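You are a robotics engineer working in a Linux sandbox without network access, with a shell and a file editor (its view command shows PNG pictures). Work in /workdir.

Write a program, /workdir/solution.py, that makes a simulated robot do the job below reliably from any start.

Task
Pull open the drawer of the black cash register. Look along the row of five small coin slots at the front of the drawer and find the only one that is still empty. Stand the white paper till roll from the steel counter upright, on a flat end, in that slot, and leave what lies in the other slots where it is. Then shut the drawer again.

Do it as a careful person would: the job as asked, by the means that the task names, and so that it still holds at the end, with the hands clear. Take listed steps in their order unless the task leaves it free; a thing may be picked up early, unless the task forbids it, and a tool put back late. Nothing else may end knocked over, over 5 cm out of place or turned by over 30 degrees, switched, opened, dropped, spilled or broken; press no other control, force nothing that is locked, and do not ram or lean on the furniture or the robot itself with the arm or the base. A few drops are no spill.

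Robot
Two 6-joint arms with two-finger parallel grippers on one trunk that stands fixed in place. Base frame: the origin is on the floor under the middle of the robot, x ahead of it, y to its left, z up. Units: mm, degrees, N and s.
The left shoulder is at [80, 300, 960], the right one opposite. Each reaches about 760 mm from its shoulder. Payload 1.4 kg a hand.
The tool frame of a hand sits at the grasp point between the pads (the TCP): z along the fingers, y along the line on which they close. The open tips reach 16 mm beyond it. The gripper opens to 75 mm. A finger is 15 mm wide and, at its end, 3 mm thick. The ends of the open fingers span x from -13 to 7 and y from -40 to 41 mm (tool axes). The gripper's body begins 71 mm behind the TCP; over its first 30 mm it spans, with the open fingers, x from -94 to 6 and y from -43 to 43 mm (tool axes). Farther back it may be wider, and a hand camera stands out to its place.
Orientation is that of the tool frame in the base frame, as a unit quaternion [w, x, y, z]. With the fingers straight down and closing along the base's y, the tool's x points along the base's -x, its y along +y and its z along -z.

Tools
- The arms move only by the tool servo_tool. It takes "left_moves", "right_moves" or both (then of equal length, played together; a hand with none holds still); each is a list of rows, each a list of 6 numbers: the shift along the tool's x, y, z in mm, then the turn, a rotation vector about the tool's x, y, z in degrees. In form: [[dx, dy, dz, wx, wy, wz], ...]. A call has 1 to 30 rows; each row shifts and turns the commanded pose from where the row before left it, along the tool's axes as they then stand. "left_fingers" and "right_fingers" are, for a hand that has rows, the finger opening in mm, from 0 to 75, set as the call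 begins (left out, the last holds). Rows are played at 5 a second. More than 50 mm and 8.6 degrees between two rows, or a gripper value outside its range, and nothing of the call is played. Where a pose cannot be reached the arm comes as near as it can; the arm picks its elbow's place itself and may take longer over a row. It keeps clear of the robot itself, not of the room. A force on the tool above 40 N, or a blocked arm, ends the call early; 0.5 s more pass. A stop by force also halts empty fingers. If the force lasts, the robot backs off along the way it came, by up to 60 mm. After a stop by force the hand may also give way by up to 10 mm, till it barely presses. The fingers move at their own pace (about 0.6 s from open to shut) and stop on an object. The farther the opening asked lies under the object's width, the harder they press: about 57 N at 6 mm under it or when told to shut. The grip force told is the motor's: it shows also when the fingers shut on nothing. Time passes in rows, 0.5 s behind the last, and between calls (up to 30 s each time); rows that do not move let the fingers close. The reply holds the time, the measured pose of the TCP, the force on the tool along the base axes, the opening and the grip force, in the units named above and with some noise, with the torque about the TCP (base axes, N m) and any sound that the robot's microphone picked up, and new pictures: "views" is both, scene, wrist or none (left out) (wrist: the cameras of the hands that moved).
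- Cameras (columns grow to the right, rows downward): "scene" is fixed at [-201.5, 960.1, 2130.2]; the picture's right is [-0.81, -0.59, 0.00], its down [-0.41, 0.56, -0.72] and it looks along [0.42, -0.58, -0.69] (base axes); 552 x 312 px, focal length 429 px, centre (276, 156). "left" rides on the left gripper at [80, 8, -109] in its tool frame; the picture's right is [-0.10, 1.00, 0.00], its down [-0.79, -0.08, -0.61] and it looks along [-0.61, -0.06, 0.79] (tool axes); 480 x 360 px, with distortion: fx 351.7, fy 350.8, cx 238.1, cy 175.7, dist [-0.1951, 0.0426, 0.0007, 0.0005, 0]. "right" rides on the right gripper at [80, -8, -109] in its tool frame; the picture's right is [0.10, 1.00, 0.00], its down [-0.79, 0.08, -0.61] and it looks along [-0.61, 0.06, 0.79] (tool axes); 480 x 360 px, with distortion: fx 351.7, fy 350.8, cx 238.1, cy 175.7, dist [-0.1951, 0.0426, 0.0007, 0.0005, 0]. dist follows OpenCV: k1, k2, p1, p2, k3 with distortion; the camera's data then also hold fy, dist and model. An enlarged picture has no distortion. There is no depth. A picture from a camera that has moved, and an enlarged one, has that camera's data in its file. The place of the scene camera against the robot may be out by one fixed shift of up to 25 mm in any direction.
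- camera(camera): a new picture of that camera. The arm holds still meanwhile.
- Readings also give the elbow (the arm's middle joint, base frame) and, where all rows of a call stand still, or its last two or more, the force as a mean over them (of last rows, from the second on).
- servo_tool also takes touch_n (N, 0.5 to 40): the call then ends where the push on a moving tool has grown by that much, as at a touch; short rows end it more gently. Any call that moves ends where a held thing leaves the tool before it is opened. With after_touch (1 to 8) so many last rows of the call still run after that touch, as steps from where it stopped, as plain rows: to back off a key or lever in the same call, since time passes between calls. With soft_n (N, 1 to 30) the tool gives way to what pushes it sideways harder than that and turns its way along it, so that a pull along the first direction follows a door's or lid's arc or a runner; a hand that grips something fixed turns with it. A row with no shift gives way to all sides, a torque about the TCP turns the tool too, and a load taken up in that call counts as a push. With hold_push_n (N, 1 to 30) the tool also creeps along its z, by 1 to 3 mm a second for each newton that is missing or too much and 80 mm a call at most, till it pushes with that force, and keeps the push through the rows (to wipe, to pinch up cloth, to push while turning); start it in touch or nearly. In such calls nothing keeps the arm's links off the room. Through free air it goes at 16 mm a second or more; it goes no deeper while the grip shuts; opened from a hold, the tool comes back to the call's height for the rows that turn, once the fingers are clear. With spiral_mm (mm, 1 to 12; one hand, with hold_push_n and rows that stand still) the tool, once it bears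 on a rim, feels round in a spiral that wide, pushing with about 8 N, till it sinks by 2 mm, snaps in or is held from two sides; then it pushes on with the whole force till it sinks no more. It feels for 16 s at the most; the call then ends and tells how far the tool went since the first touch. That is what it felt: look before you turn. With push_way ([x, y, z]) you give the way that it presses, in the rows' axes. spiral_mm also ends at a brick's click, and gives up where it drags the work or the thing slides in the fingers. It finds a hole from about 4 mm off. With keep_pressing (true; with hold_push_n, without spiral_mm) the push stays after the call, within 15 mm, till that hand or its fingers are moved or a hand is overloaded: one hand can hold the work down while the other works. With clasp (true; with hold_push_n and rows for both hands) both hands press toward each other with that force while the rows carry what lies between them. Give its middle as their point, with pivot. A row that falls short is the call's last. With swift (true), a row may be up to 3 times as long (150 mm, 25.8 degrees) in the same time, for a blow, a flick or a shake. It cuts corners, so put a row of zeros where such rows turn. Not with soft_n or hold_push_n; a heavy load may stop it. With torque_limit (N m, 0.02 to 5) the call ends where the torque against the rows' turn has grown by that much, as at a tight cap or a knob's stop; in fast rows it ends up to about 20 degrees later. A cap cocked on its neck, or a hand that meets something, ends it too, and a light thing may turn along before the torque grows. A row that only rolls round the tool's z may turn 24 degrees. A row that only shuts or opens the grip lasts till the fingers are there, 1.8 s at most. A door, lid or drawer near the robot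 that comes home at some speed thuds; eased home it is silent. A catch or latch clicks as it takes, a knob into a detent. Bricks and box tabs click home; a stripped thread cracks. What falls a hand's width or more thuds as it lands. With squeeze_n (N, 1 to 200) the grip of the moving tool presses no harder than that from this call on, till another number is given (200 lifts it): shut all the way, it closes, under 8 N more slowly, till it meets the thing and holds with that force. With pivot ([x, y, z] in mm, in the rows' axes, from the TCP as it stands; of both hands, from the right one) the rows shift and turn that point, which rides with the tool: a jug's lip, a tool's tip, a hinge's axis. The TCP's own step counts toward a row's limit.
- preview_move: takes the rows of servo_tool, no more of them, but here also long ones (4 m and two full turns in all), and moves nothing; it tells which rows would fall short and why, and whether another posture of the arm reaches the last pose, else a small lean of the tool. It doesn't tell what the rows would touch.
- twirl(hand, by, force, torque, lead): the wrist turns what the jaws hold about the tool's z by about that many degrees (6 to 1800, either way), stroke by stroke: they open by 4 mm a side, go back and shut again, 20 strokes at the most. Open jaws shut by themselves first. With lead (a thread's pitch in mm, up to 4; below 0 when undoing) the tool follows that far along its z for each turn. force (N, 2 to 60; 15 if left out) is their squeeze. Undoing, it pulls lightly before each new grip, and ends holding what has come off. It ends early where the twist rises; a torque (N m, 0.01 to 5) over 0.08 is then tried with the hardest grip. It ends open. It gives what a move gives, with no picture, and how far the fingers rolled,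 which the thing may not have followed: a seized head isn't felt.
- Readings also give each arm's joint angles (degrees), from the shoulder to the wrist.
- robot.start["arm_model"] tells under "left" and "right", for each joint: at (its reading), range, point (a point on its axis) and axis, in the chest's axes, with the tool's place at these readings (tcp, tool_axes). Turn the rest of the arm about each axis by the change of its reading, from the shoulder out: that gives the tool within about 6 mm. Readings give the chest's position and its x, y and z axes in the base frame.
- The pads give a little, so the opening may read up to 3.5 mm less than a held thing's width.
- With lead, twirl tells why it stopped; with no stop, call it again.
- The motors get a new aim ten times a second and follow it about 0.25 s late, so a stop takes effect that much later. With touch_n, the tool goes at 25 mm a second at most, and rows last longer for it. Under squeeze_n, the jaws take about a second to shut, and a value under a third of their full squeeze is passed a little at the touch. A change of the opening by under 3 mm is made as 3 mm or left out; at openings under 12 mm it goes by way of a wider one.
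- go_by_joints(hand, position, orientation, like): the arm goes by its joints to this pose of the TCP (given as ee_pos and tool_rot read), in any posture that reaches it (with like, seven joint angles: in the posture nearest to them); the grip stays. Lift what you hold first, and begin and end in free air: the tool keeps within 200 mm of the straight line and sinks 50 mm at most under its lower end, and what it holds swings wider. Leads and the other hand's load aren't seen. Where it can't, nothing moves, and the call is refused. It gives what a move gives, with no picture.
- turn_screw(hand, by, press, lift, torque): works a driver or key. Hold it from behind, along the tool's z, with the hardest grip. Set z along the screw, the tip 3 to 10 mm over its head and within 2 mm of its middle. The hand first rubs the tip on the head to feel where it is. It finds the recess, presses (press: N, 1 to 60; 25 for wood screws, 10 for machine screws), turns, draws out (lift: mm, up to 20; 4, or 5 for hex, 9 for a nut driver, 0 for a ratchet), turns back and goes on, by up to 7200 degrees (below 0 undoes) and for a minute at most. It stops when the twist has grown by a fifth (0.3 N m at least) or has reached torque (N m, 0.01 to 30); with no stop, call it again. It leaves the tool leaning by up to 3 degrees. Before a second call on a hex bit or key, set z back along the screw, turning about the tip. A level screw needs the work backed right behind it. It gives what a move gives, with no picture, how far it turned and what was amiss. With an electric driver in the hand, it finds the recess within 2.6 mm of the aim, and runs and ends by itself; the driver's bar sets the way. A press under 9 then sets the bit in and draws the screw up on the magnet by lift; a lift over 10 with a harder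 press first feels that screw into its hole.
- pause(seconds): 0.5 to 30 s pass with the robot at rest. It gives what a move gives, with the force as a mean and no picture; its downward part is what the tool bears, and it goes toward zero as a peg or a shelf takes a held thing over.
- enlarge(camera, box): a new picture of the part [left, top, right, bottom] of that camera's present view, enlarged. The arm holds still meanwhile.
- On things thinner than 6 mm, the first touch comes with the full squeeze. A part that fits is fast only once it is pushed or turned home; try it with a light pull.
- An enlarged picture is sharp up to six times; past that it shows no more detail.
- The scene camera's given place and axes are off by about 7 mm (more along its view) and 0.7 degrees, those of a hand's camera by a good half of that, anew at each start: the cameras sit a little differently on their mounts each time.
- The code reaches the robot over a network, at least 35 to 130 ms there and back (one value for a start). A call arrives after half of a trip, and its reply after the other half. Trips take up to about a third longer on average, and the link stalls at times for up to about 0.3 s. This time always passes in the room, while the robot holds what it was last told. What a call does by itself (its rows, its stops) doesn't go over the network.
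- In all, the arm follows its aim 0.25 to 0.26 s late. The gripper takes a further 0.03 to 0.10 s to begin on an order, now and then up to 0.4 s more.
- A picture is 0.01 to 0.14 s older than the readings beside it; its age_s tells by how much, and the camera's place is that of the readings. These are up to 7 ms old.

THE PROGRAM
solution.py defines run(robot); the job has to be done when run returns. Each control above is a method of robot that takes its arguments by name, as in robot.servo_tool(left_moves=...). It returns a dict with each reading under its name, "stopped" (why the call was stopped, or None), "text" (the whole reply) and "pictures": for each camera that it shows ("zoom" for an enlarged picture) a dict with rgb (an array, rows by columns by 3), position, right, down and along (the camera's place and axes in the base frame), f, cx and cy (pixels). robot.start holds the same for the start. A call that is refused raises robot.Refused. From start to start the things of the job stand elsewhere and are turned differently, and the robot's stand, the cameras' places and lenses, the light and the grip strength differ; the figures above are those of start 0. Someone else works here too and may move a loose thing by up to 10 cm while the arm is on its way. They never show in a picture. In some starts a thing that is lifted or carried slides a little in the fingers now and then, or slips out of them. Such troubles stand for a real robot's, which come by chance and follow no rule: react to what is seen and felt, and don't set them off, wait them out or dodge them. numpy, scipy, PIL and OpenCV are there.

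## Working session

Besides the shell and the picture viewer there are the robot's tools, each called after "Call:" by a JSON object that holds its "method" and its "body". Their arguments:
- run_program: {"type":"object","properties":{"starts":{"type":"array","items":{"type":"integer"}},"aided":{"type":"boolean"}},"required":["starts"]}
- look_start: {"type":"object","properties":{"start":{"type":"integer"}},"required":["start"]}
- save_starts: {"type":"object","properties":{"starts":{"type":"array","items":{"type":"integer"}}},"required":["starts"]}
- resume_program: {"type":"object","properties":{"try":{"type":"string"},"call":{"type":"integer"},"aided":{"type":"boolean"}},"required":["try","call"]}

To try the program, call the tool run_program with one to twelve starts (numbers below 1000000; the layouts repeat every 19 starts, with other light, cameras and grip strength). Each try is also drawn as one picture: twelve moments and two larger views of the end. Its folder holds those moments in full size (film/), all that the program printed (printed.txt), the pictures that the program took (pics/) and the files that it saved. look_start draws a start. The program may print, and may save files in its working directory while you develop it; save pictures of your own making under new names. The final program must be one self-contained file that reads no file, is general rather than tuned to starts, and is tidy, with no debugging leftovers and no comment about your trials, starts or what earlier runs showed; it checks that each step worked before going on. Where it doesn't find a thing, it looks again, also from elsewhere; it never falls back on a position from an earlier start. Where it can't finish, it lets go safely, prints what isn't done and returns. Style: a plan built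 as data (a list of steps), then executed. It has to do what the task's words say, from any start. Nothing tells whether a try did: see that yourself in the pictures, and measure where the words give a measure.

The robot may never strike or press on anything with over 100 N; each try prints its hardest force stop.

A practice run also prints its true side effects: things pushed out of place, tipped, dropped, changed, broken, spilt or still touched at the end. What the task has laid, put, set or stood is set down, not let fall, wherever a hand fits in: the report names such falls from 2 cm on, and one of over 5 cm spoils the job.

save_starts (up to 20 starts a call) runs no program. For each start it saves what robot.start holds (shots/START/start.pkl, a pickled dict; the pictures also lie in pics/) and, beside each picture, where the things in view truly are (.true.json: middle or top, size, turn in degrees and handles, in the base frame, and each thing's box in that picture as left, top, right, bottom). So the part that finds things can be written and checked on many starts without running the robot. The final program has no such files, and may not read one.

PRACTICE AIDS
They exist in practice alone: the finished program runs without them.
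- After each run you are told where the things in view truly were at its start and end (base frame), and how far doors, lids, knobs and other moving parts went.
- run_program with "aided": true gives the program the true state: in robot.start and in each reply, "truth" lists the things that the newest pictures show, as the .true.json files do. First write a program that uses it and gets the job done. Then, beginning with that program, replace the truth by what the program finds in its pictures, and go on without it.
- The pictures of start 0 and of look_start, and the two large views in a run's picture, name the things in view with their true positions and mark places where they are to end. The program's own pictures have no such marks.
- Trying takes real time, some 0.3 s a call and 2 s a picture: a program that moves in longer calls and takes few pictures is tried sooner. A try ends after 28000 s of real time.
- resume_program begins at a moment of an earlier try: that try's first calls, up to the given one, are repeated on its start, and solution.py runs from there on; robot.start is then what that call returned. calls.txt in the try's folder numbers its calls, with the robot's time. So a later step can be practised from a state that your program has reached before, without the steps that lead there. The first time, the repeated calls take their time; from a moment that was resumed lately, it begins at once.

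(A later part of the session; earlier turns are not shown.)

```bash
cd /workdir && cat dev/job.py && cat dev/wrap.py
```

```text
# ---------------------------------------------------------------- the job

REGISTER_VIEWS = [Pose([474, -295, 1290], slant(45, 13, 131)), Pose([420, -200, 1230], slant(15, 15, 100))]
ROLL_VIEWS = [Pose([325, 295, 1130], slant(-12, 60, 10)), Pose([237, 373, 1189], slant(20, 40, 96)),
              Pose([234, 213, 1166], slant(-33, 39, -108))]
HANDLE_AXES, HANDLE_HEIGHT, HANDLE_DEPTH = slant(0, 13, 88), 59, 21
HANDLE_GAP, HANDLE_PLAY = 54, 6  # the open fingers come in this wide, and this much under the handle's middle
GRASP = np.array([0, 0, ROLL_HALF - 12])  # where the fingers hold the roll, from its centre
GRASP_SHORT, SQUEEZE = 6, 200


def check(condition, trouble):
    if not condition:
        raise Trouble(trouble)


def freely(stopped):
    check(not stopped, f'a move was cut short: {stopped}')


def upright(pose):
    """The pose stood level on the counter."""
    return Pose([*pose.p[:2], COUNTER], rot([0, 0, np.degrees(np.arctan2(pose.R[1, 0], pose.R[0, 0]))]))


def levelling(axis):
    """The small turn that makes an axis vertical."""
    return rot(np.degrees(np.cross(axis, UP)))


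class Job:
    """What is known of the register and the roll, and the steps that change it.

    The right hand works the drawer and watches the slot; the left hand carries the roll."""

    def __init__(self, robot):
        self.robot, self.left, self.right = robot, Arm(robot, 'left'), Arm(robot, 'right')
        self.register = self.handle_bias = self.shut_at = self.slot = self.roll = self.held = self.picked_at = None
        self.opening = self.along = 0.0

    @property
    def drawer(self):
        return Pose(self.register([-self.opening, 0, 0]), self.register.R)

    @property
    def seat(self):
        """Where the roll's centre is to be."""
        return self.drawer([SLOT_X - 2, self.slot, SLOT_FLOOR + ROLL_HALF])

    def raise_hands(self, attempt):
        for hand in (self.left, self.right):
            freely(hand.move(Pose([*hand.pose.p[:2] - [10, 0], COUNTER + 145], slant(0, 68))))
        freely(self.left.move(ROLL_VIEWS[0]))

    # ---- the drawer

    def sight_keys(self):
        view = self.right.look()
        seen = spot_keypad(view)
        if seen is None:
            return None
        seen = fit_register(view, seen)[0]
        closer = self.right.look_closer(view, seen(KEYS.mean(0) + 1.35 * (KEYS - KEYS.mean(0))))
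        seen, _, share, _ = fit_register(closer, seen)
        note('keys', share=share, p=seen.p, r=rotvec(seen.R))
        return seen if share > 0.6 else None

    def find_register(self, attempt):
        freely(self.right.swing(REGISTER_VIEWS[attempt % len(REGISTER_VIEWS)]))
        seen = self.sight_keys()
        check(seen, 'the register is not to be seen')
        self.register = upright(seen)
        self.right.correct(seen, self.register)
        self.along = np.clip(-100 - self.register.p[1], -40, 40)

    def at_handle(self, shift):
        return Pose(self.drawer(np.add([0, self.along, HANDLE_HEIGHT], shift)), self.register.R @ HANDLE_AXES)

    def feel_forward(self, way, force):
        """Push the right hand on along the drawer's runners, by that way or till something holds it.

        Returns how far it went, and whether a click was heard."""
        hand, inward = self.right, self.register.R[:, 0]
        start, went, click = hand.pose, -np.inf, False
        for _ in range(6):
            stopped = hand.move(Pose(start.p + way * inward, start.R), 5, touch_n=force)
            before, went = went, (hand.pose.p - start.p) @ inward
            click |= 'click' in hand.reply['text']
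            if click or not stopped or went - before < 2.5:
                break
        return went, click

    def grip_handle(self):
        """Shut the fingers. If they have the handle, take the hand to be where the handle is; else open them."""
        hand = self.right
        gripped = 20 < hand.grip(0) < 34
        note('grip', w=hand.width, p=self.drawer.local(hand.pose.p))
        if gripped:
            self.note_handle()
        else:
            hand.grip(HANDLE_GAP)
        return gripped

    def note_handle(self):
        hand = self.right
        self.handle_bias = hand.shift + self.at_handle([0, 0, HANDLE_PLAY]).p - hand.pose.p, hand.turn

    def take_handle(self, attempt):
        """Slip the upper finger in between the handle and the top of the drawer's front, and grip."""
        hand, rise = self.right, 0
        if self.opening:
            self.shut_drawer(0)
        freely(hand.swing(self.at_handle([-120, 30, 160]), fingers=HANDLE_GAP))
        seen = self.sight_keys()
        if seen is not None:
            hand.correct(seen, self.register)
        for _ in range(5):
            freely(hand.move(self.at_handle([-70, 0, rise])))
            freely(hand.settle(self.at_handle([-45, 0, rise]), 4))
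            freely(hand.settle(self.at_handle([-30, 0, rise]), 3))
            self.feel_forward(55, 9)
            note('touch', p=self.register.local(hand.pose.p), rise=rise)
            if self.register.local(hand.pose.p)[0] < -12:
                rise += 8
            elif self.grip_handle():
                self.shut_at = hand.read.p
                return
            else:
                rise -= 8
        hand.nudge(-70 * self.register.R[:, 0])
        raise Trouble('the handle is not in the fingers')

    def leave_handle(self, back):
        hand = self.right
        hand.grip(HANDLE_GAP)
        freely(hand.nudge(-back * self.register.R[:, 0]))
        freely(hand.nudge(130 * UP + 30 * self.register.R[:, 0]))

    def pull_drawer(self, attempt):
        hand, start, out = self.right, self.right.pose, -self.register.R[:, 0]
        way = next((way for way in range(288, 230, -6) if hand.bend(Pose(start.p + way * out, start.R))), 230)
        for _ in range(3):
            stopped = hand.nudge((way - self.opening) * out, 14, soft_n=8)
            self.opening = (hand.pose.p - start.p) @ out
            if not stopped or hand.width < 20:
                break
        note('pulled', way=way, d=hand.pose.p - start.p, w=hand.width, f=hand.reading('contact_force'))
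        opened = hand.width > 20 and self.opening > 215
        if opened:
            # The runners' direction and the hand's own readings place the register better than a camera does.
            turn = rot(np.degrees(np.cross(out, unit(hand.pose.p - start.p))) * UP)
            place = self.shut_at + turn @ (self.register.p - start.p)
            self.register, hand.turn = upright(Pose(place, turn @ self.register.R)), turn @ hand.turn
        self.note_handle()
        hand.shift = self.handle_bias[0]
        self.leave_handle(30)
        check(opened, 'the drawer did not come out')

    def shut_drawer(self, attempt):
        """Ease the drawer home by its handle, or failing a grip with the fingertips, and press till the catch clicks."""
        hand, inward = self.right, self.register.R[:, 0]
        hand.shift, hand.turn = self.handle_bias
        freely(hand.swing(self.at_handle([-10, 0, 130]), fingers=HANDLE_GAP))
        freely(hand.move(self.at_handle([-32, 0, 50])))
        freely(hand.settle(self.at_handle([-32, 0, 0]), 2.5))
        hand.move(self.at_handle([3, 0, 0]), 5)
        home = self.shut_at
        if not self.grip_handle():
            hand.move(self.at_handle([-35, 0, 0]))
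            hand.grip(0)
            home = home - HANDLE_DEPTH * inward
        hand.nudge(max((home - hand.read.p) @ inward - 35, 0) * inward, 11, soft_n=8)
        for force in (14, 22, 30):
            _, click = self.feel_forward((home - hand.read.p) @ inward + 20 + force / 2, force)
            note('shut', click=click, f=force, p=hand.read.p - home, w=hand.width)
            if click:
                break
        left = (home - hand.read.p) @ inward
        self.opening = 0.0 if click or left < 5 else left
        self.leave_handle(100)
        check(not self.opening, 'the drawer does not shut')

    # ---- the slots

    def watch(self, y, aside=0):
        """Take the right hand's camera to where it sees into the slot at that y, and return its view."""
        hand = self.right
        place = self.drawer([SLOT_X - 47 + aside, y - 207, 306])
        freely(hand.swing(Pose(place, self.register.R @ slant(56 + aside / 4, 20, 142)), fingers=0))
        view = hand.look()
        seen = fit_register(view, spot_keypad(view) or self.register)[0]
        seen, opening, keys, dividers = fit_register(view, seen, self.opening, (10, 8, 5, 3, 3, 2))
        note('drawer', keys=keys, div=dividers, o=opening, p=seen.p, r=rotvec(seen.R))
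        check(keys > 0.5 and dividers > 0.6, 'the slots are not to be seen')
        self.opening = opening
        hand.correct(seen, self.register)
        return hand.view(hand.reply['pictures'][hand.side])

    def find_slot(self, attempt):
        view = self.watch(SLOT_Y[1], (0, -30, 25)[attempt % 3])
        contents = slot_contents(view, self.drawer)
        note('contents', c=contents)
        emptiest, following = np.sort(contents)[:2]
        check(emptiest < 0.75 * following, 'no slot looks clearly empty')
        self.slot = SLOT_Y[contents.argmin()]
        if self.slot != SLOT_Y[1]:
            self.watch(self.slot)

    # ---- the roll

    def heading(self, point):
        x, y, _ = point - self.left.chain.point[0]
        return np.clip(np.degrees(np.arctan2(y, x)), -35, 35)

    def note_roll(self, seen):
        """Take the roll to stand where it was seen; its true height and uprightness correct the hand."""
        hand = self.left
        note('roll', c=seen and seen.centre, a=seen and seen.axis * 57.3, m=seen and tuple(seen[2:]))
        check(seen and seen.outline > 0.6 and seen.contrast > 0.3, 'the roll is not to be seen there')
        check(seen.axis[2] > 0.9, 'the roll lies')
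        turn = levelling(seen.axis)
        self.roll = np.append((hand.pose.p + turn @ (seen.centre - hand.pose.p))[:2], COUNTER + ROLL_HALF)
        hand.correct(Pose(seen.centre, np.eye(3)), Pose(self.roll, turn))

    def withdraw(self):
        """Open the left hand and take it up and back, clear of the roll."""
        hand = self.left
        if hand.pose.p[2] < COUNTER + 180:
            hand.grip(float(np.clip(hand.width, 58, 75)))
            back = unit(hand.pose.R[:, 2] * [-1, -1, 0])
            hand.nudge(25 * UP + 5 * back, 8)
            hand.nudge(50 * UP + 45 * back, fingers=75)
        self.held = None

    def put_back(self):
        """Stand the roll, if it is held, where it was picked up."""
        hand = self.left
        if self.held and 40 < hand.width < 54:
            place = Pose(self.picked_at.p + hand.shift, hand.turn @ self.picked_at.R)
            hand.nudge([0, 0, max(place.p[2] + 100 - hand.pose.p[2], 0)], 10)
            hand.move(Pose(place.p + 100 * UP - 30 * unit(place.R[:, 2] * [1, 1, 0]), place.R), 16)
            hand.settle(Pose(place.p + 25 * UP, place.R), 4)
            hand.move(Pose(place.p - 3 * UP, place.R), 4)
            hand.relax()

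    def find_roll(self, attempt):
        hand = self.left
        self.put_back()
        self.withdraw()
        hand.shift, hand.turn = np.zeros(3), np.eye(3)
        for place in ROLL_VIEWS:
            if norm(hand.pose.p - place.p) > 20:
                freely(hand.move(place) if hand.pose.p[2] < COUNTER + 180 else hand.swing(place))
            seen = spot_roll(hand.look(), COUNTER + ROLL_HALF)
            if seen:
                break
        self.note_roll(seen)

    def grasp(self):
        """The steepest grasp of the roll that leaves the elbow well bent there and at the slot."""
        places = self.roll + GRASP + 10 * UP, self.seat + GRASP + 35 * UP
        ease = {pitch: min(50, *(self.left.bend(Pose(place, slant(self.heading(place), pitch))) for place in places))
                for pitch in np.arange(27.5, 45, 1.5)}
        pitch = max(ease, key=lambda pitch: ease[pitch] + 0.3 * pitch)
        check(ease[pitch], 'the roll or the slot is out of reach')
        return Pose(self.roll + GRASP, slant(self.heading(self.roll), pitch))

    def pick_roll(self, attempt):
        hand = self.left
        for back, up in ((100, 55), (50, 25), (GRASP_SHORT, 0)):
            grasp = self.grasp()
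            place = grasp.p + up * UP - back * unit(grasp.R[:, 2] * [1, 1, 0])
            freely(hand.settle(Pose(place, grasp.R), 2 + up / 8, 26 if up > 50 else 10))
            if up:
                self.note_roll(track_roll(hand.look(), self.roll, UP, 25))
        note('between', r=tuple(fit_roll(hand.look(), self.roll, UP)), exp=self.roll)
        check(42 < hand.grip(0, squeeze_n=SQUEEZE) < 53, 'the roll is not in the fingers')
        note('grasp', w=hand.width, rel=hand.pose.p - self.roll, pitch=np.degrees(np.arcsin(-grasp.R[2, 2])), q=hand.joints)
        self.held, self.picked_at = (hand.pose.local(self.roll) * [1, 0, 1], UP @ hand.pose.R), hand.read
        self.carry(self.roll + 25 * UP - 5 * unit(grasp.R[:, 2] * [1, 1, 0]), 10, 8)

    def carry(self, centre, within, step):
        """Take the held roll to a place, upright or as nearly so as the arm can."""
        hand, (offset, axis) = self.left, self.held
        axes = slant(self.heading(centre), np.degrees(np.arctan2(axis[2], axis[0])) % 360 - 180)
        axes = levelling(axes @ axis) @ axes
        leant = [rot(-lean * axes[:, 1]) @ axes for lean in np.arange(0, 16, 1.5)]
        poses = [Pose(centre - R @ offset, R) for R in leant]
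        pose = next((pose for pose in poses if hand.bend(pose) > 36), None) or max(poses, key=hand.bend)
        check(hand.bend(pose), 'the slot is out of reach')
        stopped = hand.settle(pose, within, step)
        note('carry', lean=poses.index(pose) * 1.5, q=hand.joints, e=hand.pose.p - pose.p, w=hand.width)
        check(hand.width > 40 and 'left the tool' not in (stopped or ''), 'the roll slipped out of the fingers')
        freely(stopped)

    def sight_held(self):
        """Correct the left hand by where the right hand's camera sees the roll in it."""
        hand = self.left
        centre, axis = hand.pose(self.held[0]), hand.pose.R @ self.held[1]
        view = self.right.look()
        seen = track_roll(view, centre, axis, 35)
        seen = fit_roll(self.right.look_closer(view, seen.centre + grid(*[[-35, 35]] * 3)), seen.centre, seen.axis)
        note('observed', c=seen.centre - self.seat, d=seen.centre - centre, a=seen.axis * 57.3, m=tuple(seen[2:]))
        check(seen.outline > 0.4, 'the roll in the hand is not to be seen')
        hand.correct(Pose(centre, np.eye(3)), Pose(seen.centre, rot(np.degrees(np.cross(axis, seen.axis)))))
        return seen

    def bring_roll(self, attempt):
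        seat = self.seat
        self.carry(np.array([(self.roll[0] + min(self.roll[0], seat[0])) / 2, self.roll[1], seat[2] + 77]), np.inf, 20)
        for up in (77, 55):
            self.carry(seat + up * UP, 8, 20)
            self.sight_held()

    def lower_roll(self, attempt):
        hand, seat = self.left, self.seat
        for _ in range(4):
            self.carry(seat + 45 * UP, [4, 1.5, 4], 12)
            seen = self.sight_held()
            if (np.abs(self.drawer.local(seen.centre) - self.drawer.local(seat))[:2] > [9, 3]).any():
                continue
            for up in (25, -2):
                self.carry(seat + up * UP, np.inf, 4)
                note('down', h=hand.pose(self.held[0]) - seat, f=hand.reading('contact_force'))
                if hand.pose(self.held[0])[2] > seat[2] + up + 9:
                    break
            else:
                return
        raise Trouble('the roll does not go into the slot')

    def roll_stands(self):
        """Whether the right hand's camera sees the roll upright on the floor of the slot."""
        view = self.right.look()
        seen = track_roll(view, self.seat, UP, 14)
        closer = self.right.look_closer(view, self.seat + grid(*[[-45, 45]] * 3))
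        seen = fit_roll(closer, seen.centre, UP, above=COUNTER + DIVIDER_TOP - 4)
        note('observed', c=seen.centre - self.seat, a=seen.axis * 57.3, m=tuple(seen[2:]))
        off = np.abs((seen.centre - self.seat) @ self.register.R)
        return seen.outline > 0.65 and seen.core > 0.2 and seen.axis[2] > 0.98 and (off < [30, 12, 10]).all()

    def leave_roll(self, attempt):
        self.withdraw()
        freely(self.left.move(ROLL_VIEWS[0]))
        check(self.roll_stands(), 'the roll does not stand in the slot')

    def let_go(self):
        self.put_back()
        self.withdraw()


Step = namedtuple('Step', 'aim action tries retry_from')
PLAN = [
    Step('raise the hands', Job.raise_hands, 2, Job.raise_hands),
    Step('find the register', Job.find_register, 4, Job.find_register),
    Step('take the handle', Job.take_handle, 3, Job.find_register),
    Step('pull the drawer open', Job.pull_drawer, 3, Job.take_handle),
    Step('find the empty slot', Job.find_slot, 3, Job.find_slot),
    Step('find the roll', Job.find_roll, 2, Job.find_roll),
    Step('pick up the roll', Job.pick_roll, 6, Job.find_roll),
    Step('bring the roll over the slot', Job.bring_roll, 4, Job.find_roll),
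    Step('lower the roll into the slot', Job.lower_roll, 3, Job.find_roll),
    Step('leave the roll standing', Job.leave_roll, 1, Job.find_roll),
    Step('shut the drawer', Job.shut_drawer, 3, Job.shut_drawer),
]


def run(robot):
    job, failures, index = Job(robot), [0] * len(PLAN), 0
    while index < len(PLAN):
        step = PLAN[index]
        try:
            step.action(job, failures[index])
            index += 1
        except (Trouble, robot.Refused) as trouble:
            print(f'{step.aim}: {trouble}')
            note('trouble', step=step.aim, why=str(trouble)[:80])
            failures[index] += 1
            if failures[index] == step.tries:
                job.let_go()
                print('Not done: ' + '; '.join(step.aim for step in PLAN[index:]))
                return
            index = [other.action for other in PLAN].index(step.retry_from)
    print('The roll stands in the empty slot and the drawer is shut.')


import pickle as _pickle
np.set_printoptions(precision=1, suppress=True, linewidth=200)
_LOG = []


def note(tag, **kw):
    _LOG.append(('note', tag, kw))


class _Spy:
    def __init__(self, robot):
        self._r, self.start, self.Refused = robot, robot.start, robot.Refused
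        _LOG.append(('start', {}, robot.start))

    def __getattr__(self, name):
        def call(**kw):
            r = getattr(self._r, name)(**kw)
            _LOG.append((name, kw, r))
            return r
        return call


_run = run


def run(robot):
    try:
        _run(_Spy(robot))
    finally:
        _pickle.dump(_LOG, open('log.pkl', 'wb'))
```

```bash
cd /workdir && cat dev/vision.py
```

```text
from collections import namedtuple

import cv2
import numpy as np
from scipy.optimize import least_squares
from scipy.spatial.transform import Rotation

# ---------------------------------------------------------------- geometry

UP = np.array([0.0, 0.0, 1.0])


def rot(vector):
    """Rotation matrices of rotation vectors in degrees."""
    return Rotation.from_rotvec(np.array(vector, float), degrees=True).as_matrix()


def rotvec(matrix):
    return Rotation.from_matrix(matrix).as_rotvec(degrees=True)


def norm(v):
    return np.linalg.norm(v, axis=-1)


def unit(v):
    return v / np.maximum(norm(v), 1e-9)[..., None]


def grid(*axes):
    return np.stack(np.meshgrid(*axes, indexing='ij'), -1).reshape(-1, len(axes)).astype(float)


def search(score, best, spread, first=3000, rounds=7):
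    """Maximise a batch score by random search in a shrinking neighbourhood."""
    rng = np.random.default_rng(0)
    best, spread = np.array(best, float), np.array(spread, float)
    for count in [first] + [300] * rounds:
        trials = np.vstack([best, best + spread * rng.uniform(-1, 1, (count, len(best)))])
        scores = score(trials)
        best, spread = trials[scores.argmax()], spread * (0.3 if count == first else 0.65)
    return best, scores.max()


# ---------------------------------------------------------------- the things

COUNTER = 900.0
ROLL_RADIUS, ROLL_HALF, CORE_RADIUS = 25.0, 25.0, 6.3

KEY_AXES = rot([0, -17.6, 0])
KEY_SPOTS = grid(24 * np.arange(4), [25, 1, -23, -71, -95, -119])
KEYS = np.array([120.5, 0, 155.3]) + np.c_[KEY_SPOTS, np.zeros(24)] @ KEY_AXES.T
KEY_HALF, KEY_HEIGHT = 9.5, 2.9
GREEN_KEY, RED_KEY = 5, 23
WHITE_KEYS = [k for k in range(24) if k not in (GREEN_KEY, RED_KEY)]

SLOT_X, SLOT_FLOOR, DIVIDER_TOP = 86.0, 23.0, 58.7
SLOT_Y = 62.4 * np.array([2, 1, 0, -1, -2])
DIVIDERS = np.array([[[52, y, DIVIDER_TOP], [124, y, DIVIDER_TOP]] for y in SLOT_Y[1:] + 31.2]
                    + [[[132.4, y - 36, 65.5], [132.4, y + 36, 65.5]] for y in (-111, -37, 37, 111)]
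                    + [[[x, y, 64], [x + 60, y, 64]] for x in (140, 200) for y in (-78, 0, 78)])


# ---------------------------------------------------------------- pictures

def sample(image, uv):
    """Bilinear samples of an image at the pixels uv[..., 2]."""
    flat = np.asarray(uv, np.float32).reshape(-1, 1, 2)
    parts = [cv2.remap(image, flat[i:i + 30000], None, cv2.INTER_LINEAR, borderMode=cv2.BORDER_REPLICATE)
             for i in range(0, len(flat), 30000)]
    return np.concatenate(parts).reshape(uv.shape[:-1] + image.shape[2:])


def blur(image, sigma):
    return cv2.GaussianBlur(image, (0, 0), sigma)


class View:
    """A picture with its camera: place p and axes R (right, down, along)."""

    def __init__(self, picture):
        self.rgb = np.asarray(picture['rgb'], np.float32)
        self.white = self.rgb.min(2)
        self.light = np.log(blur(self.white, 1.0) + 25)
        self.size = np.array(self.rgb.shape[1::-1])
        self.p = np.array(picture['position'], float)
        self.R = Rotation.from_matrix(np.c_[picture['right'], picture['down'], picture['along']]).as_matrix()
        self.f = np.array([picture['f'], picture.get('fy', picture['f'])])
        self.c = np.array([picture['cx'], picture['cy']])
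        self.dist = np.array(picture.get('dist', np.zeros(5)), float)

    def project(self, points):
        local = (points - self.p) @ self.R
        x = local[..., :2] / np.maximum(local[..., 2:], 1.0)
        k1, k2, p1, p2, k3 = self.dist
        r2 = (x * x).sum(-1, keepdims=True)
        x = x * (1 + r2 * (k1 + r2 * (k2 + r2 * k3)) + 2 * (x @ [p2, p1])[..., None]) + r2 * [p2, p1]
        return x * self.f + self.c

    def ray(self, uv):
        x = ((np.array(uv, float) - self.c) / self.f).reshape(1, 1, 2)
        return unit(self.R @ np.append(cv2.undistortPoints(x, np.eye(3), self.dist), 1))

    def inside(self, uv, margin=2):
        return ((uv >= margin) & (uv <= self.size - 1 - margin)).all(-1)

    def scale(self, point):
        """Pixels to a millimetre at that point."""
        return self.f[0] / norm(point - self.p)


def blobs(mask, least):
    """Centres and areas of a mask's patches, the largest first."""
    _, _, stats, centres = cv2.connectedComponentsWithStats(mask.astype(np.uint8))
    found = [(c, a) for c, a in zip(centres[1:], stats[1:, cv2.CC_STAT_AREA]) if a >= least]
    return sorted(found, key=lambda blob: -blob[1])


def snap(view, pieces, ridge, reach):
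    """Find short model lines in the picture.

    A piece is two end points and a point on its brighter side. Returns where each was found (pixel), its normal
    and its contrast. A ridge is a thin bright line, else it is a step. The reach is in mm."""
    a, b, bright = np.moveaxis(view.project(pieces), 1, 0)
    middle, normal = (a + b) / 2, unit((b - a)[:, ::-1] * [1, -1])
    normal *= np.where(((bright - middle) * normal).sum(1) < 0, -1, 1)[:, None]
    scale = view.scale(pieces[:, :2].mean((0, 1)))
    gap = int(4 * np.clip(2.5 * scale, 2.5, 6))
    span = int(4 * max(reach * scale, 1.5))
    offsets = np.arange(-span - gap, span + gap + 1) / 4
    along = a[:, None] + (b - a)[:, None] * np.linspace(0, 1, 15)[:, None]
    profile = sample(view.white, along[:, :, None] + normal[:, None, None] * offsets[:, None]).mean(1)
    profile = cv2.GaussianBlur(profile, (13, 1), 2.5)

    def shifted(by):
        return profile[:, gap + by:gap + by + 2 * span + 1]

    contrast = np.where(ridge[:, None], shifted(0) - (shifted(-gap) + shifted(gap)) / 2, shifted(3) - shifted(-3))
    near = offsets[gap:-gap]
    peak = (contrast * (1 - 0.3 * (near / near[-1]) ** 2)).argmax(1)
    rows = np.arange(len(peak))
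    peak = np.array([max(range(max(k - 2, 0), min(k + 3, len(near))), key=c.__getitem__) for k, c in zip(peak, contrast)])
    found = middle + normal * near[peak, None]
    valid = view.inside(a) & view.inside(b) & view.inside(found, 3) & (peak > 0) & (peak < 2 * span)
    return found, normal, contrast[rows, peak] * valid


def fit(view, model, ridge, sigma, reaches):
    """Fit the parameters of model(x) -> pieces to the picture. Returns them and which pieces were matched."""
    x = np.zeros(len(sigma))
    for reach in reaches:
        found, normal, contrast = snap(view, model(x), ridge, reach)
        full = np.where(ridge, 4.0, max(0.5 * np.percentile(contrast[~ridge], 80), 6.0) if (~ridge).any() else 1)
        weight = np.clip(1.5 * contrast / full - 0.5, 0, 1)
        noise = max(0.4, 0.15 * reach * view.scale(model(x)[0, 0]))

        def misses(x):
            return ((view.project(model(x)[:, :2]).mean(1) - found) * normal).sum(1)

        for _ in range(3):
            trust = weight / np.sqrt(1 + (misses(x) / (2.5 * noise)) ** 2 * (_ > 0 or reach != reaches[0]))
            x = least_squares(lambda x: np.r_[trust * misses(x) / noise, x / sigma], x, max_nfev=6).x
    return x, (weight > 0.3) & (np.abs(misses(x)) < 3 * noise)


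# ---------------------------------------------------------------- seeing the register

class Pose:
    def __init__(self, p, R):
        self.p, self.R = np.array(p, float), np.array(R, float)

    def __call__(self, points):
        """Local points in the outer frame."""
        return self.p + np.asarray(points, float) @ self.R.T

    def local(self, points):
        return (points - self.p) @ self.R


def spot_keypad(view):
    """The register's rough pose as this camera sees it, from the green or red key among the white ones, or None."""
    r, g, b = np.moveaxis(blur(view.rgb, 0.7), 2, 0)
    green, red = (g - np.maximum(r, b)) / (g + 20), (r - 1.3 * np.maximum(g, b)) / (r + 20)
    around = np.r_[grid([-21, 93], KEY_SPOTS[:6, 1]), grid(24 * np.arange(4), [46, -44, -50, -140])]
    dark = KEYS[0] + np.c_[around - KEY_SPOTS[0], np.full(len(around), -KEY_HEIGHT)] @ KEY_AXES.T
    points = np.r_[KEYS[WHITE_KEYS], dark, KEYS[[GREEN_KEY, RED_KEY]]]
    best, best_score = None, 0.55
    for key, mask in ((GREEN_KEY, green > 0.2), (RED_KEY, red > 0.25)):
        for centre, area in blobs(mask, 6)[:25]:
            ray = view.ray(centre)
            distance = (COUNTER + KEYS[key, 2] - view.p[2]) / min(ray[2], -0.05)
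            width = 21 * view.f[0] / max(distance, 1)
            if not (100 < distance < 2500 and 0.1 < area / width ** 2 < 2.5):
                continue
            white = blur(cv2.dilate(view.white, np.ones((1 + 2 * int(width / 12),) * 2)), 0.15 * width)

            def pose(x):
                return view.p + ray * distance * np.exp(x[:, :1]), rot(x[:, 1:] * [1, 1, 0]) @ rot(x[:, 1:] * UP)

            def score(x):
                p, R = pose(x)
                uv = view.project(p[:, None] + (points - KEYS[key]) @ R.transpose(0, 2, 1))
                value, seen = sample(white, uv), view.inside(uv)
                level = np.percentile(value[:, :22], 70, axis=1)[:, None] + 10
                lit = np.clip(value / level, 0.3, 1) - 0.65
                colours = np.clip(sample(green, uv[:, -2]), 0, 0.2) + np.clip(sample(red, uv[:, -1]), 0, 0.2)
                keys, rest = ((lit * seen)[:, part].sum(1) / np.maximum(seen[:, part].sum(1), 16)
                              for part in (slice(22), slice(22, -2)))
                return 1.25 * (keys - rest) + 0.4 * colours

            x, value = search(score, np.zeros(4), [0.35, 9, 9, 45], rounds=4)
            if value > best_score:
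                p, R = (part[0] for part in pose(x[None]))
                best, best_score = Pose(p - R @ KEYS[key], R), value
    return best


def key_edges(eye):
    """The outlines of the keys as they show from the eye (register frame), but for gaps that the keys hide."""
    pieces = []
    for centre in KEYS:
        for out, along in ((0, 1), (1, 0)):
            for sign in (-1, 1):
                outward, step = sign * KEY_AXES[:, out], 0.75 * KEY_HALF * KEY_AXES[:, along]
                middle = centre + KEY_HALF * outward
                slope = (eye - middle) @ outward / ((eye - middle) @ KEY_AXES[:, 2])
                if abs(slope) < 1.2 or norm(KEYS - centre - 24 * outward).min() > 2:
                    middle = middle - KEY_HEIGHT * KEY_AXES[:, 2] * (slope > 0)
                    pieces.append([middle - step, middle + step, centre])
    return np.array(pieces)


def fit_register(view, rough, opening=None, reaches=(7, 5, 4, 3, 3, 2, 2)):
    """Refine the register's pose on the keys, and on the dividers if the drawer is open.

    Returns the pose, the opening and the shares of key edges and of dividers that were matched."""
    keys = key_edges(rough.local(view.p))
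    lines = DIVIDERS[:0 if opening is None else None, [0, 1, 0]]
    ridge = np.arange(len(keys) + len(lines)) >= len(keys)
    pivot = KEYS.mean(0)

    def pose(x):
        R = rot(x[3:6]) @ rough.R
        return Pose(rough(pivot) + x[:3] - R @ pivot, R)

    def model(x):
        return pose(x)(np.r_[keys, lines - [(opening or 0) + x[6], 0, 0]])

    x, matched = fit(view, model, ridge, np.array([20, 20, 20, 5, 5, 5, 5.0]), reaches)
    return pose(x), (opening or 0) + x[6], matched[~ridge].mean(), matched[ridge].sum() / len(DIVIDERS)


# ---------------------------------------------------------------- seeing the roll

# A roll as seen: with the shares of its outline and of its core's rim that were matched, and its contrast.
Roll = namedtuple('Roll', 'centre axis outline core contrast')


def roll_outline(eye, centre, axis):
    """Pieces of the outline of rolls (centres and axes in rows), and of the core's rim on the end that shows."""
    centre, axis = centre[:, None], axis[:, None]
    height = ((eye - centre) * axis).sum(-1, keepdims=True)
    across = eye - centre - height * axis
    front, side = unit(across), np.cross(axis, unit(across))
    limb = np.arccos(np.clip(ROLL_RADIUS / norm(across)[..., None], 0, 1))

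    def point(angle, level, radius):
        return centre + level * axis + radius * (np.cos(angle) * front + np.sin(angle) * side)

    def arc(first, last, count, level, radius, bright):
        angles = [first + (last - first) * (np.arange(count) + t)[:, None] / count for t in (0.2, 0.8, 0.5)]
        bulge = radius / np.cos(0.25 * (last - first) / count)
        return np.stack([point(angles[0], level, bulge), point(angles[1], level, bulge), bright(angles[2])], 2)

    def middle(angle):
        return centre + 0 * angle

    pieces = []
    for end in (1, -1):
        shows = end * height > ROLL_HALF
        pieces.append(arc(np.where(shows, limb, -limb), np.where(shows, 2 * np.pi - limb, limb), 10,
                          end * ROLL_HALF, ROLL_RADIUS, middle))
        levels = np.linspace(-22, 22, 7)[:, None]
        pieces.append(np.stack([point(end * limb, levels[:-1], ROLL_RADIUS), point(end * limb, levels[1:], ROLL_RADIUS),
                                middle(levels[1:])], 2))
    level = np.sign(height) * ROLL_HALF
    pieces.append(arc(0 * limb, 2 * np.pi, 8, level, CORE_RADIUS, lambda angle: point(angle, level, 15)))
    return np.concatenate(pieces, 1)


def roll_score(view, centres, axes):
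    """How much brighter than their surroundings rolls at these places would be."""
    a, b, bright = np.moveaxis(view.project(roll_outline(view.p, centres, axes)), 2, 0)
    middle = (a + b) / 2
    step = unit(bright - middle) * 3.5 * view.scale(centres)[:, None, None]
    contrast = np.clip(sample(view.light, middle + step) - sample(view.light, middle - step), -0.3, 0.7)
    return (contrast * view.inside(middle)).mean(1)


def fit_roll(view, centre, axis, above=-np.inf):
    """Refine a roll's centre and axis on the part of its outline that is above that height."""
    def place(x):
        return (centre + x[:3])[None], (rot(x[3:]) @ axis)[None]

    shown = np.flatnonzero(roll_outline(view.p, *place(np.zeros(6)))[0, :, 0, 2] > above)
    x, matched = fit(view, lambda x: roll_outline(view.p, *place(x))[0, shown], np.zeros(len(shown), bool),
                     np.array([25, 25, 25, 8, 8, 8.0]), (5, 3, 2, 1.5))
    return Roll(place(x)[0][0], place(x)[1][0], matched[shown < 32].mean(), matched[shown >= 32].sum() / 8,
                roll_score(view, *place(x))[0])


def track_roll(view, centre, axis, reach, tilt=5):
    """The roll within that reach and tilt of where it is expected."""
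    x, _ = search(lambda x: roll_score(view, centre + x[:, :3], rot(x[:, 3:]) @ axis), np.zeros(6), [reach] * 3 + [tilt] * 3)
    return fit_roll(view, centre + x[:3], rot(x[3:]) @ axis)


def spot_roll(view, level):
    """The most roll-like thing in the picture, standing or lying, whose centre is near that height, or None."""
    seeds = []
    for size in 5 * 1.5 ** np.arange(7):
        response = blur(view.white, 0.5 * size) - blur(view.white, 1.5 * size)
        peaks = (response == cv2.dilate(response, np.ones((2 * int(size) + 1,) * 2))) & (response > 15)
        for v, u in zip(*np.nonzero(peaks)):
            ray = view.ray((u, v))
            distance = (level - view.p[2]) / min(ray[2], -0.02)
            if distance > 0 and 0.5 < size / (ROLL_RADIUS * view.f[0] / distance) < 2:
                seeds.append((response[v, u], ray, ROLL_RADIUS * view.f[0] / size))
    found = []
    for _, ray, distance in sorted(seeds, key=lambda seed: -seed[0])[:6]:
        for lying in (False, True):
            def place(x):
                centres = view.p + (ray * distance + x[:, :2] @ view.R.T[:2]) * np.exp(x[:, 2:3])
                return centres, rot(x[:, 3:]) @ ([1.0, 0, 0] if lying else UP)

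            x, score = search(lambda x: roll_score(view, *place(x)), np.zeros(6), [16, 16, 0.4, 6, 6, 90 * lying], first=1500)
            if score > 0.15:
                found.append(fit_roll(view, *(part[0] for part in place(x[None]))))
    found = [roll for roll in found if abs(roll.centre[2] - level) < 60 and roll.outline > 0.65]
    return max(found, key=lambda roll: roll.outline + 0.3 * roll.core + roll.contrast, default=None)


# ---------------------------------------------------------------- seeing the fingers and the slots

FINGER_EDGES = np.array([[[6.6, 40.05, 11], [6.6, 43.64, -10]], [[6.6, 46.55, -18], [6.6, 58.18, -46]],
                         [[-14.7, 37.5, 8], [-39.2, 37.5, -30]]])


def camera_offset(view, tool):
    """How far the hand's camera sits from its given place (tool axes), from the outlines of the open fingers."""
    edges = tool(np.r_[FINGER_EDGES, FINGER_EDGES * [1, -1, 1]])
    points = edges[:, :1] + (edges[:, 1:] - edges[:, :1]) * np.linspace(0, 1, 14)[:, None]
    light = blur(np.log(view.rgb + 12), 1.0)
    slope = np.stack([cv2.Sobel(light, -1, 1, 0), cv2.Sobel(light, -1, 0, 1)], -1) / 8
    strengths = [np.float32(np.sqrt(norm(slope @ [v, -u])) - np.sqrt(norm(slope @ [u, v])))
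                 for u, v in unit(np.diff(view.project(edges), axis=1)[:, 0])]

    def score(offsets):
        uv = view.project(points - (offsets @ tool.R.T)[:, None, None])
        return np.mean([sample(strength, uv[:, k]).mean(1) for k, strength in enumerate(strengths)], 0)

    return search(score, np.zeros(3), [13, 13, 13], first=12000)[0]


def slot_contents(view, drawer):
    """For each coin slot, how much its most striking patch differs in colour from the drawer's black."""
    spots = grid(np.arange(-48, 44, 2), np.arange(-27, 28, 2), [0]).reshape(46, 28, 3)
    colours = np.array([sample(blur(view.rgb, 1.0), view.project(drawer(spots + [SLOT_X, y, SLOT_FLOOR + 7])))
                        for y in SLOT_Y])
    difference = colours - np.median(colours.reshape(-1, 3), 0)
    striking = np.maximum(difference.max(-1), 0) + np.ptp(difference, axis=-1)
    return np.array([cv2.erode(slot, np.ones((6, 5)), borderValue=0).max() for slot in striking])
```

```bash
cd /workdir && cat dev/front.py dev/lib.py dev/sum.py dev/notes.py dev/inhand.py dev/slips.py dev/diag2.py; ls runs | tail -40 | tr '\n' ' '; ls runs/022_start103 runs/022_start103/pics 2>/dev/null | head -60
```

```text
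exec(open('/workdir/dev/lib.py').read())
def views(run):
    out=[]
    C=calls(run)
    for n,b in enumerate(C):
        for cam,pic in (b.get('pictures') or {}).items():
            dr=[t for t in b.get('truth') or [] if 'drawer' in t['name']]
            if cam=='right' and dr and dr[0]['now']>200:
                v=View(pic); seen=spot_keypad(v)
                if seen is None: continue
                seen=fit_register(v,seen)[0]; seen,o,k,dv=fit_register(v,seen,dr[0]['now'],(10,8,5,3,3,2))
                D=Pose(seen([-o,0,0]),seen.R); res=[v]
                if n+1<len(C) and 'zoom' in (C[n+1].get('pictures') or {}): res.append(View(C[n+1]['pictures']['zoom']))
                for q in res: q.p=D.local(q.p); q.R=D.R.T@q.R
                out.append(res)
    return out
if __name__=='__main__':
    V=views('021_start111'); v,z=V[-1]; print(v.p)
    lines=[[[x,-160,zz],[x,160,zz]] for x,zz in eval(sys.argv[1])]+[[[40,y,zz],[260,y,zz]] for y,zz in eval(sys.argv[2])]
    P=[]
    for a,b in np.array(lines,float):
        for t in np.arange(0,1,0.05): P.append([a+(b-a)*t,a+(b-a)*(t+0.012),a])
    P=np.array(P)
    show([draw(v,P,np.zeros(len(P),bool),2,0.5)[:,:520],draw(z,P,np.zeros(len(P),bool),2,0.5)],2)
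import sys,glob,pickle,time
sys.path.insert(0,'/workdir/dev')
exec(open('/workdir/dev/vision.py').read()+open('/workdir/dev/arm.py').read())
from PIL import Image
np.set_printoptions(precision=1,suppress=True,linewidth=200)
def calls(d):
    d=glob.glob('/workdir/runs/'+d)[0]
    L=pickle.load(open(d+'/log.pkl','rb')); return [L[0][2]]+[b for k,a,b in L[1:] if k!='note']
def draw(v,pieces,matched,k=2,gamma=0.7):
    im=cv2.resize((255*(v.rgb/255)**gamma).astype(np.uint8),None,fx=k,fy=k,interpolation=cv2.INTER_CUBIC)
    for (a,b,_),m in zip(v.project(pieces),matched):
        if np.abs([a,b]).max()<3000: cv2.line(im,tuple(((a+.5)*k*16-8).astype(int)),tuple(((b+.5)*k*16-8).astype(int)),(0,160,255) if m else (255,0,0),1,cv2.LINE_AA,4)
    return im
def show(ims,cols,scale=1):
    w=max(i.shape[1] for i in ims); h=max(i.shape[0] for i in ims)
    W=np.zeros((h*((len(ims)+cols-1)//cols),w*cols,3),np.uint8)
    for k,i in enumerate(ims): W[h*(k//cols):h*(k//cols)+i.shape[0],w*(k%cols):w*(k%cols)+i.shape[1]]=i
    if scale!=1: W=cv2.resize(W,None,fx=scale,fy=scale,interpolation=cv2.INTER_AREA)
    Image.fromarray(W).save('/workdir/tmp/a.png')
exec(open('/workdir/dev/lib.py').read())
for d in sorted(glob.glob('/workdir/runs/'+sys.argv[1])):
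    L=pickle.load(open(d+'/log.pkl','rb')); o=[]; n=0; last=None
    for k,a,b in L:
        if k=='note':
            if a=='touch': o.append(f"T{b['p'][0]:.0f},{b['p'][2]:.0f}")
            if a=='grip': o.append(f"G{b['w']:.0f},{b['p'][2]:.0f}")
            if a=='contents': c=np.sort(b['c']); o.append(f"C{c[0]:.0f}/{c[1]:.0f}")
            if a=='grasp': o.append(f"p{b['pitch']:.0f}")
            if a=='observed' and 'd' in b: o.append("o(%.0f,%.0f,%.0f|%.0f)"%(*b['d'],np.hypot(*b['a'][:2])))
            if a=='observed' and 'd' not in b: o.append("F(%.0f,%.0f,%.0f|%.2f,%.2f)"%(*b['c'],*b['m'][:2]))
            if a=='shut': o.append(f"S{b['f']}{'c' if b['click'] else '-'}{b['p'][0]:.0f}")
            if a=='trouble': o.append(f"\n   !![{n}] {b['step']}: {b['why']}\n  ")
        elif k!='start':
            n+=1
            if b.get('stopped') and 'as much as was asked' not in b['stopped']: o.append(f"\n   stop[{n}] {b['stopped'][:90]}\n  ")
            for l in b.get('text','').split('\n'):
                if 'heard' in l and 'click' not in l: o.append(f'[{n}]{l[:40]}')
    print(d[18:],' '.join(o))
import sys,pickle,glob,numpy as np
np.set_printoptions(precision=1,suppress=True,linewidth=200)
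def fmt(v):
    if isinstance(v,(float,np.floating)): return f'{v:.2f}'
    if isinstance(v,tuple): return '('+','.join(fmt(x) for x in v)+')'
    return str(v)
def dump(d,calls=False,only=None):
    L=pickle.load(open(d+'/log.pkl','rb')); n=0; truth={}
    for k,a,b in L:
        if k=='note':
            if only is None or a in only: print(f'  [{n}]',a,' '.join(f'{x}={fmt(y)}' for x,y in b.items() if x not in('R','pose')), (truth if a in('observed','pulled','held') else ''))
        elif k!='start':
            n+=1
            for t in b.get('truth') or []:
                if 'roll' in t['name']: truth['roll']=(t['centre'],t['tilt'])
                if 'drawer' in t['name']: truth['dr']=t['now']
            if k=='servo_tool' and(calls or (b['stopped'] and 'as much as was asked' not in b['stopped'])):
                s='left' if 'left_moves' in a else 'right'
                print(n,s,len(a[s+'_moves']),b['time_s'],b[s+'_ee_pos'],b[s+'_contact_force'],b[s+'_opening'],np.round(b[s+'_joint angles']).astype(int).tolist(),(b['stopped'] or '')[:70])
if __name__=='__main__':
    only=[a[2:].split(',') for a in sys.argv if a.startswith('-o')]
    for p in sys.argv[1:]:
        if p[0]!='-':
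            for d in sorted(glob.glob('/workdir/runs/'+p)): print('==',d[14:]); dump(d,'-c' in sys.argv,only[0] if only else None)
exec(open('/workdir/dev/lib.py').read())
for p in sys.argv[1:]:
  for d in sorted(glob.glob('/workdir/runs/'+p)):
    L=pickle.load(open(d+'/log.pkl','rb')); C=[(k,a,b) for k,a,b in L if k!='note']; print(d[14:]); g=None
    for n,(k,a,b) in enumerate(C):
        if k!='servo_tool': continue
        if a.get('left_fingers')==0: g=b['time_s']
        if a.get('left_fingers',0)>0: g=None
        r=[t for t in b.get('truth') or [] if 'roll' in t['name']]
        if g and r and b.get('pictures'): print('  ',n,'t %.1f'%(b['time_s']-g),np.array(r[0]['centre'])-b['left_ee_pos'],'tilt',r[0]['tilt'],'w',b['left_opening'],b['left_grip_force'])
exec(open('/workdir/dev/lib.py').read())
for p in sys.argv[1:]:
  for d in sorted(glob.glob('/workdir/runs/'+p)):
    try: L=pickle.load(open(d+'/log.pkl','rb'))
    except Exception: continue
    C=[(k,a,b) for k,a,b in L if k!='note']; g=None; way=0
    for n,(k,a,b) in enumerate(C):
        if k!='servo_tool': continue
        if a.get('left_fingers')==0 and b['left_opening']>40: g=(b['time_s'],np.array(b['left_ee_pos'])); way=0; last=g[1]
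        elif g and 'left_moves' in a:
            way+=norm(np.array(b['left_ee_pos'])-last); last=np.array(b['left_ee_pos'])
            if 'left the tool' in (b['stopped'] or '') or (b['left_opening']<40 and 'left_fingers' not in a):
                nxt=next(([t for t in c[2].get('truth') or [] if 'roll' in t['name']] for c in C[n+1:] if c[2].get('pictures') and any('roll' in t['name'] for t in c[2].get('truth') or [])),[None])[0]
                print(d[14:],n,'dt %.1f'%(b['time_s']-g[0]),'moved',last-g[1],'way %.0f'%way,'at',last,'w',b['left_opening'],'rows',len(a['left_moves']),(b['stopped'] or '')[:18],'->',nxt and (nxt['centre'],nxt['tilt']),[l for l in b['text'].split('\n') if 'heard' in l]); g=None

def run(robot):
    global GRASP, GRASP_SHORT, SQUEEZE
    job = Job(robot); job.raise_hands(0); job.find_register(0); job.slot, job.opening = SLOT_Y[1], 288
    h = job.left
    def inhand():
        s = fit_roll(h.look(), h.pose(job.held[0]), h.pose.R @ job.held[1])
        return np.r_[h.pose.local(s.centre), np.degrees(np.arctan2(*(s.axis @ h.pose.R)[[2, 0]])), h.width]
    for d, short, squeeze in [(3, 2, 200), (12, 6, 200), (22, 2, 200)] * 8:
        GRASP, GRASP_SHORT, SQUEEZE = np.array([0, 0, 25 - d]), short, squeeze
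        try:
            job.find_roll(0)
        except Trouble as t:
            note('trial', cfg=(d, short, squeeze), res=str(t)); break
        try:
            job.pick_roll(0)
            a = inhand()
            job.carry(np.array([600, 200, 960.]), np.inf, 20)
            job.carry(np.array([540, 380, 960.]), np.inf, 20)
            job.carry(np.array([550, 280, 950.]), 4, 20)
            note('trial', cfg=(d, short, squeeze), res='ok', w=a[4], drift=inhand() - a)
            job.carry(np.array([550, 280, 923.]), np.inf, 4)
            h.relax()
            job.withdraw()
        except Trouble as t:
            note('trial', cfg=(d, short, squeeze), res=str(t))
    job.let_go()
020_start13 020_start17 020_start3 021_start100 021_start101 021_start102 021_start103 021_start104 021_start105 021_start106 021_start107 021_start108 021_start109 021_start110 021_start111 022_start1003 022_start114 022_start115 022_start116 022_start117 022_start118 022_start132 022_start388 023_start103 023_start117 023_start132 024_start103 024_start104 024_start106 024_start109 024_start117 024_start132 025_start100 025_start102 025_start104 025_start106 025_start110 025_start111 025_start114 025_start116 
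```

```bash
cd /workdir && python3 dev/sum.py '022*'; cat dev/layouts.py; python3 dev/layouts.py
```

```text
start1003 T-1,61 G28,65 C43/101 p44 o(13,9,-4|3) o(0,1,-1|1) o(-0,-1,1|0) F(1,1,-2|0.92,0.88) G28,65 S14c1
start114 T-0,58 G28,64 C39/117 p44 o(11,4,-3|1) o(-0,0,-1|1) o(0,0,-1|0) F(0,3,-3|1.00,0.75) G28,65 S14c0
start115 T-1,59 G28,63 C44/130 p44 o(-3,1,-3|1) o(-2,-1,-1|0) o(-0,0,1|0) F(3,1,-2|1.00,0.50) G28,65 S14c0
start116 T2,60 G28,65 C40/99 p44 o(-6,-3,-1|2) o(-1,-2,-1|0) o(-0,0,0|1) F(2,1,-0|1.00,1.00) G28,65 S14c-0
start117 T2,60 G28,65 C52/152 p33 
   stop[32] stopped in row 7 (left hand): the held thing left the tool; the commanded pose is now the 
   
   !![32] bring the roll over the slot: the roll slipped out of the fingers
   p41 
   stop[48] stopped in row 10 (left hand): the held thing left the tool; the commanded pose is now the
   
   !![48] bring the roll over the slot: the roll slipped out of the fingers
   
   !![55] find the roll: the roll lies
   
   !![57] find the roll: the roll lies
  
start118 T-28,58 T12,69 G43,72 T1,58 G28,65 C43/146 p44 o(-8,0,-2|2) o(-1,-2,-0|1) o(-0,0,-0|0) F(3,2,-3|1.00,0.88) G28,64 S14c-2
start132 T-0,59 G28,64 C37/93 p44 
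   stop[31] stopped in row 7 (left hand): the held thing left the tool; the commanded pose is now the 
   
   !![31] pick up the roll: the roll slipped out of the fingers
   p44 o(3,-1,-4|1) o(-2,-2,-1|1) o(0,1,1|1) F(3,3,-4|1.00,0.62) G28,65 
   stop[74] stopped in row 26 (right hand): the arm was blocked (hand on something outside); the comma
   S14c-0
start388 T-7,60 G28,64 C51/138 p44 o(8,11,-2|3) o(1,1,-2|1) o(-1,-1,1|1) F(3,2,-1|1.00,1.00) G28,64 S14c0
exec(open('/workdir/dev/lib.py').read())
import json
L={}
for s in range(19):
    d={}
    for f in glob.glob(f'/workdir/shots/{s}/pics/*.true.json'):
        for t in json.load(open(f))['things']:
            if 'roll' in t['name']: d['roll']=t['centre']
            if 'drawer' in t['name']: d['handle']=t['handles'][0]; d['axis']=t['axis']
    L[s]=d; print(s,d)
pickle.dump(L,open('/workdir/tmp/layouts.pkl','wb'))
0 {'handle': [706.0, -50.0, 956.0], 'axis': [-1.0, 0.0, 0.0], 'roll': [551.0, 361.0, 925.0]}
1 {'handle': [656.0, -100.0, 956.0], 'axis': [-1.0, 0.0, 0.0], 'roll': [611.0, 147.0, 925.0]}
2 {'handle': [706.0, -100.0, 956.0], 'axis': [-1.0, 0.0, 0.0], 'roll': [518.0, 290.0, 925.0]}
3 {'handle': [706.0, -150.0, 956.0], 'axis': [-1.0, 0.0, 0.0], 'roll': [666.0, 126.0, 925.0]}
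4 {'handle': [756.0, -50.0, 956.0], 'axis': [-1.0, 0.0, 0.0], 'roll': [642.0, 190.0, 925.0]}
5 {'handle': [656.0, -100.0, 956.0], 'axis': [-1.0, 0.0, 0.0], 'roll': [526.0, 261.0, 925.0]}
6 {'handle': [706.0, -100.0, 956.0], 'axis': [-1.0, 0.0, 0.0], 'roll': [601.0, 195.0, 925.0]}
7 {'handle': [706.0, -100.0, 956.0], 'axis': [-1.0, 0.0, 0.0], 'roll': [622.0, 305.0, 925.0]}
8 {'handle': [706.0, -150.0, 956.0], 'axis': [-1.0, 0.0, 0.0], 'roll': [572.0, 174.0, 925.0]}
9 {'handle': [706.0, -100.0, 956.0], 'axis': [-1.0, 0.0, 0.0], 'roll': [616.0, 215.0, 925.0]}
10 {'handle': [656.0, -50.0, 956.0], 'axis': [-1.0, 0.0, 0.0], 'roll': [556.0, 355.0, 925.0]}
11 {'handle': [706.0, -100.0, 956.0], 'axis': [-1.0, 0.0, 0.0], 'roll': [554.0, 225.0, 925.0]}
12 {'handle': [656.0, -50.0, 956.0], 'axis': [-1.0, 0.0, 0.0], 'roll': [467.0, 249.0, 925.0]}
13 {'handle': [656.0, -150.0, 956.0], 'axis': [-1.0, 0.0, 0.0], 'roll': [478.0, 211.0, 925.0]}
14 {'handle': [706.0, -100.0, 956.0], 'axis': [-1.0, 0.0, 0.0], 'roll': [569.0, 320.0, 925.0]}
15 {'handle': [706.0, -100.0, 956.0], 'axis': [-1.0, 0.0, 0.0], 'roll': [631.0, 282.0, 925.0]}
16 {'handle': [706.0, -100.0, 956.0], 'axis': [-1.0, 0.0, 0.0], 'roll': [640.0, 258.0, 925.0]}
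17 {'handle': [756.0, -100.0, 956.0], 'axis': [-1.0, 0.0, 0.0], 'roll': [569.0, 252.0, 925.0]}
18 {'handle': [706.0, -100.0, 956.0], 'axis': [-1.0, 0.0, 0.0], 'roll': [605.0, 196.0, 925.0]}
```

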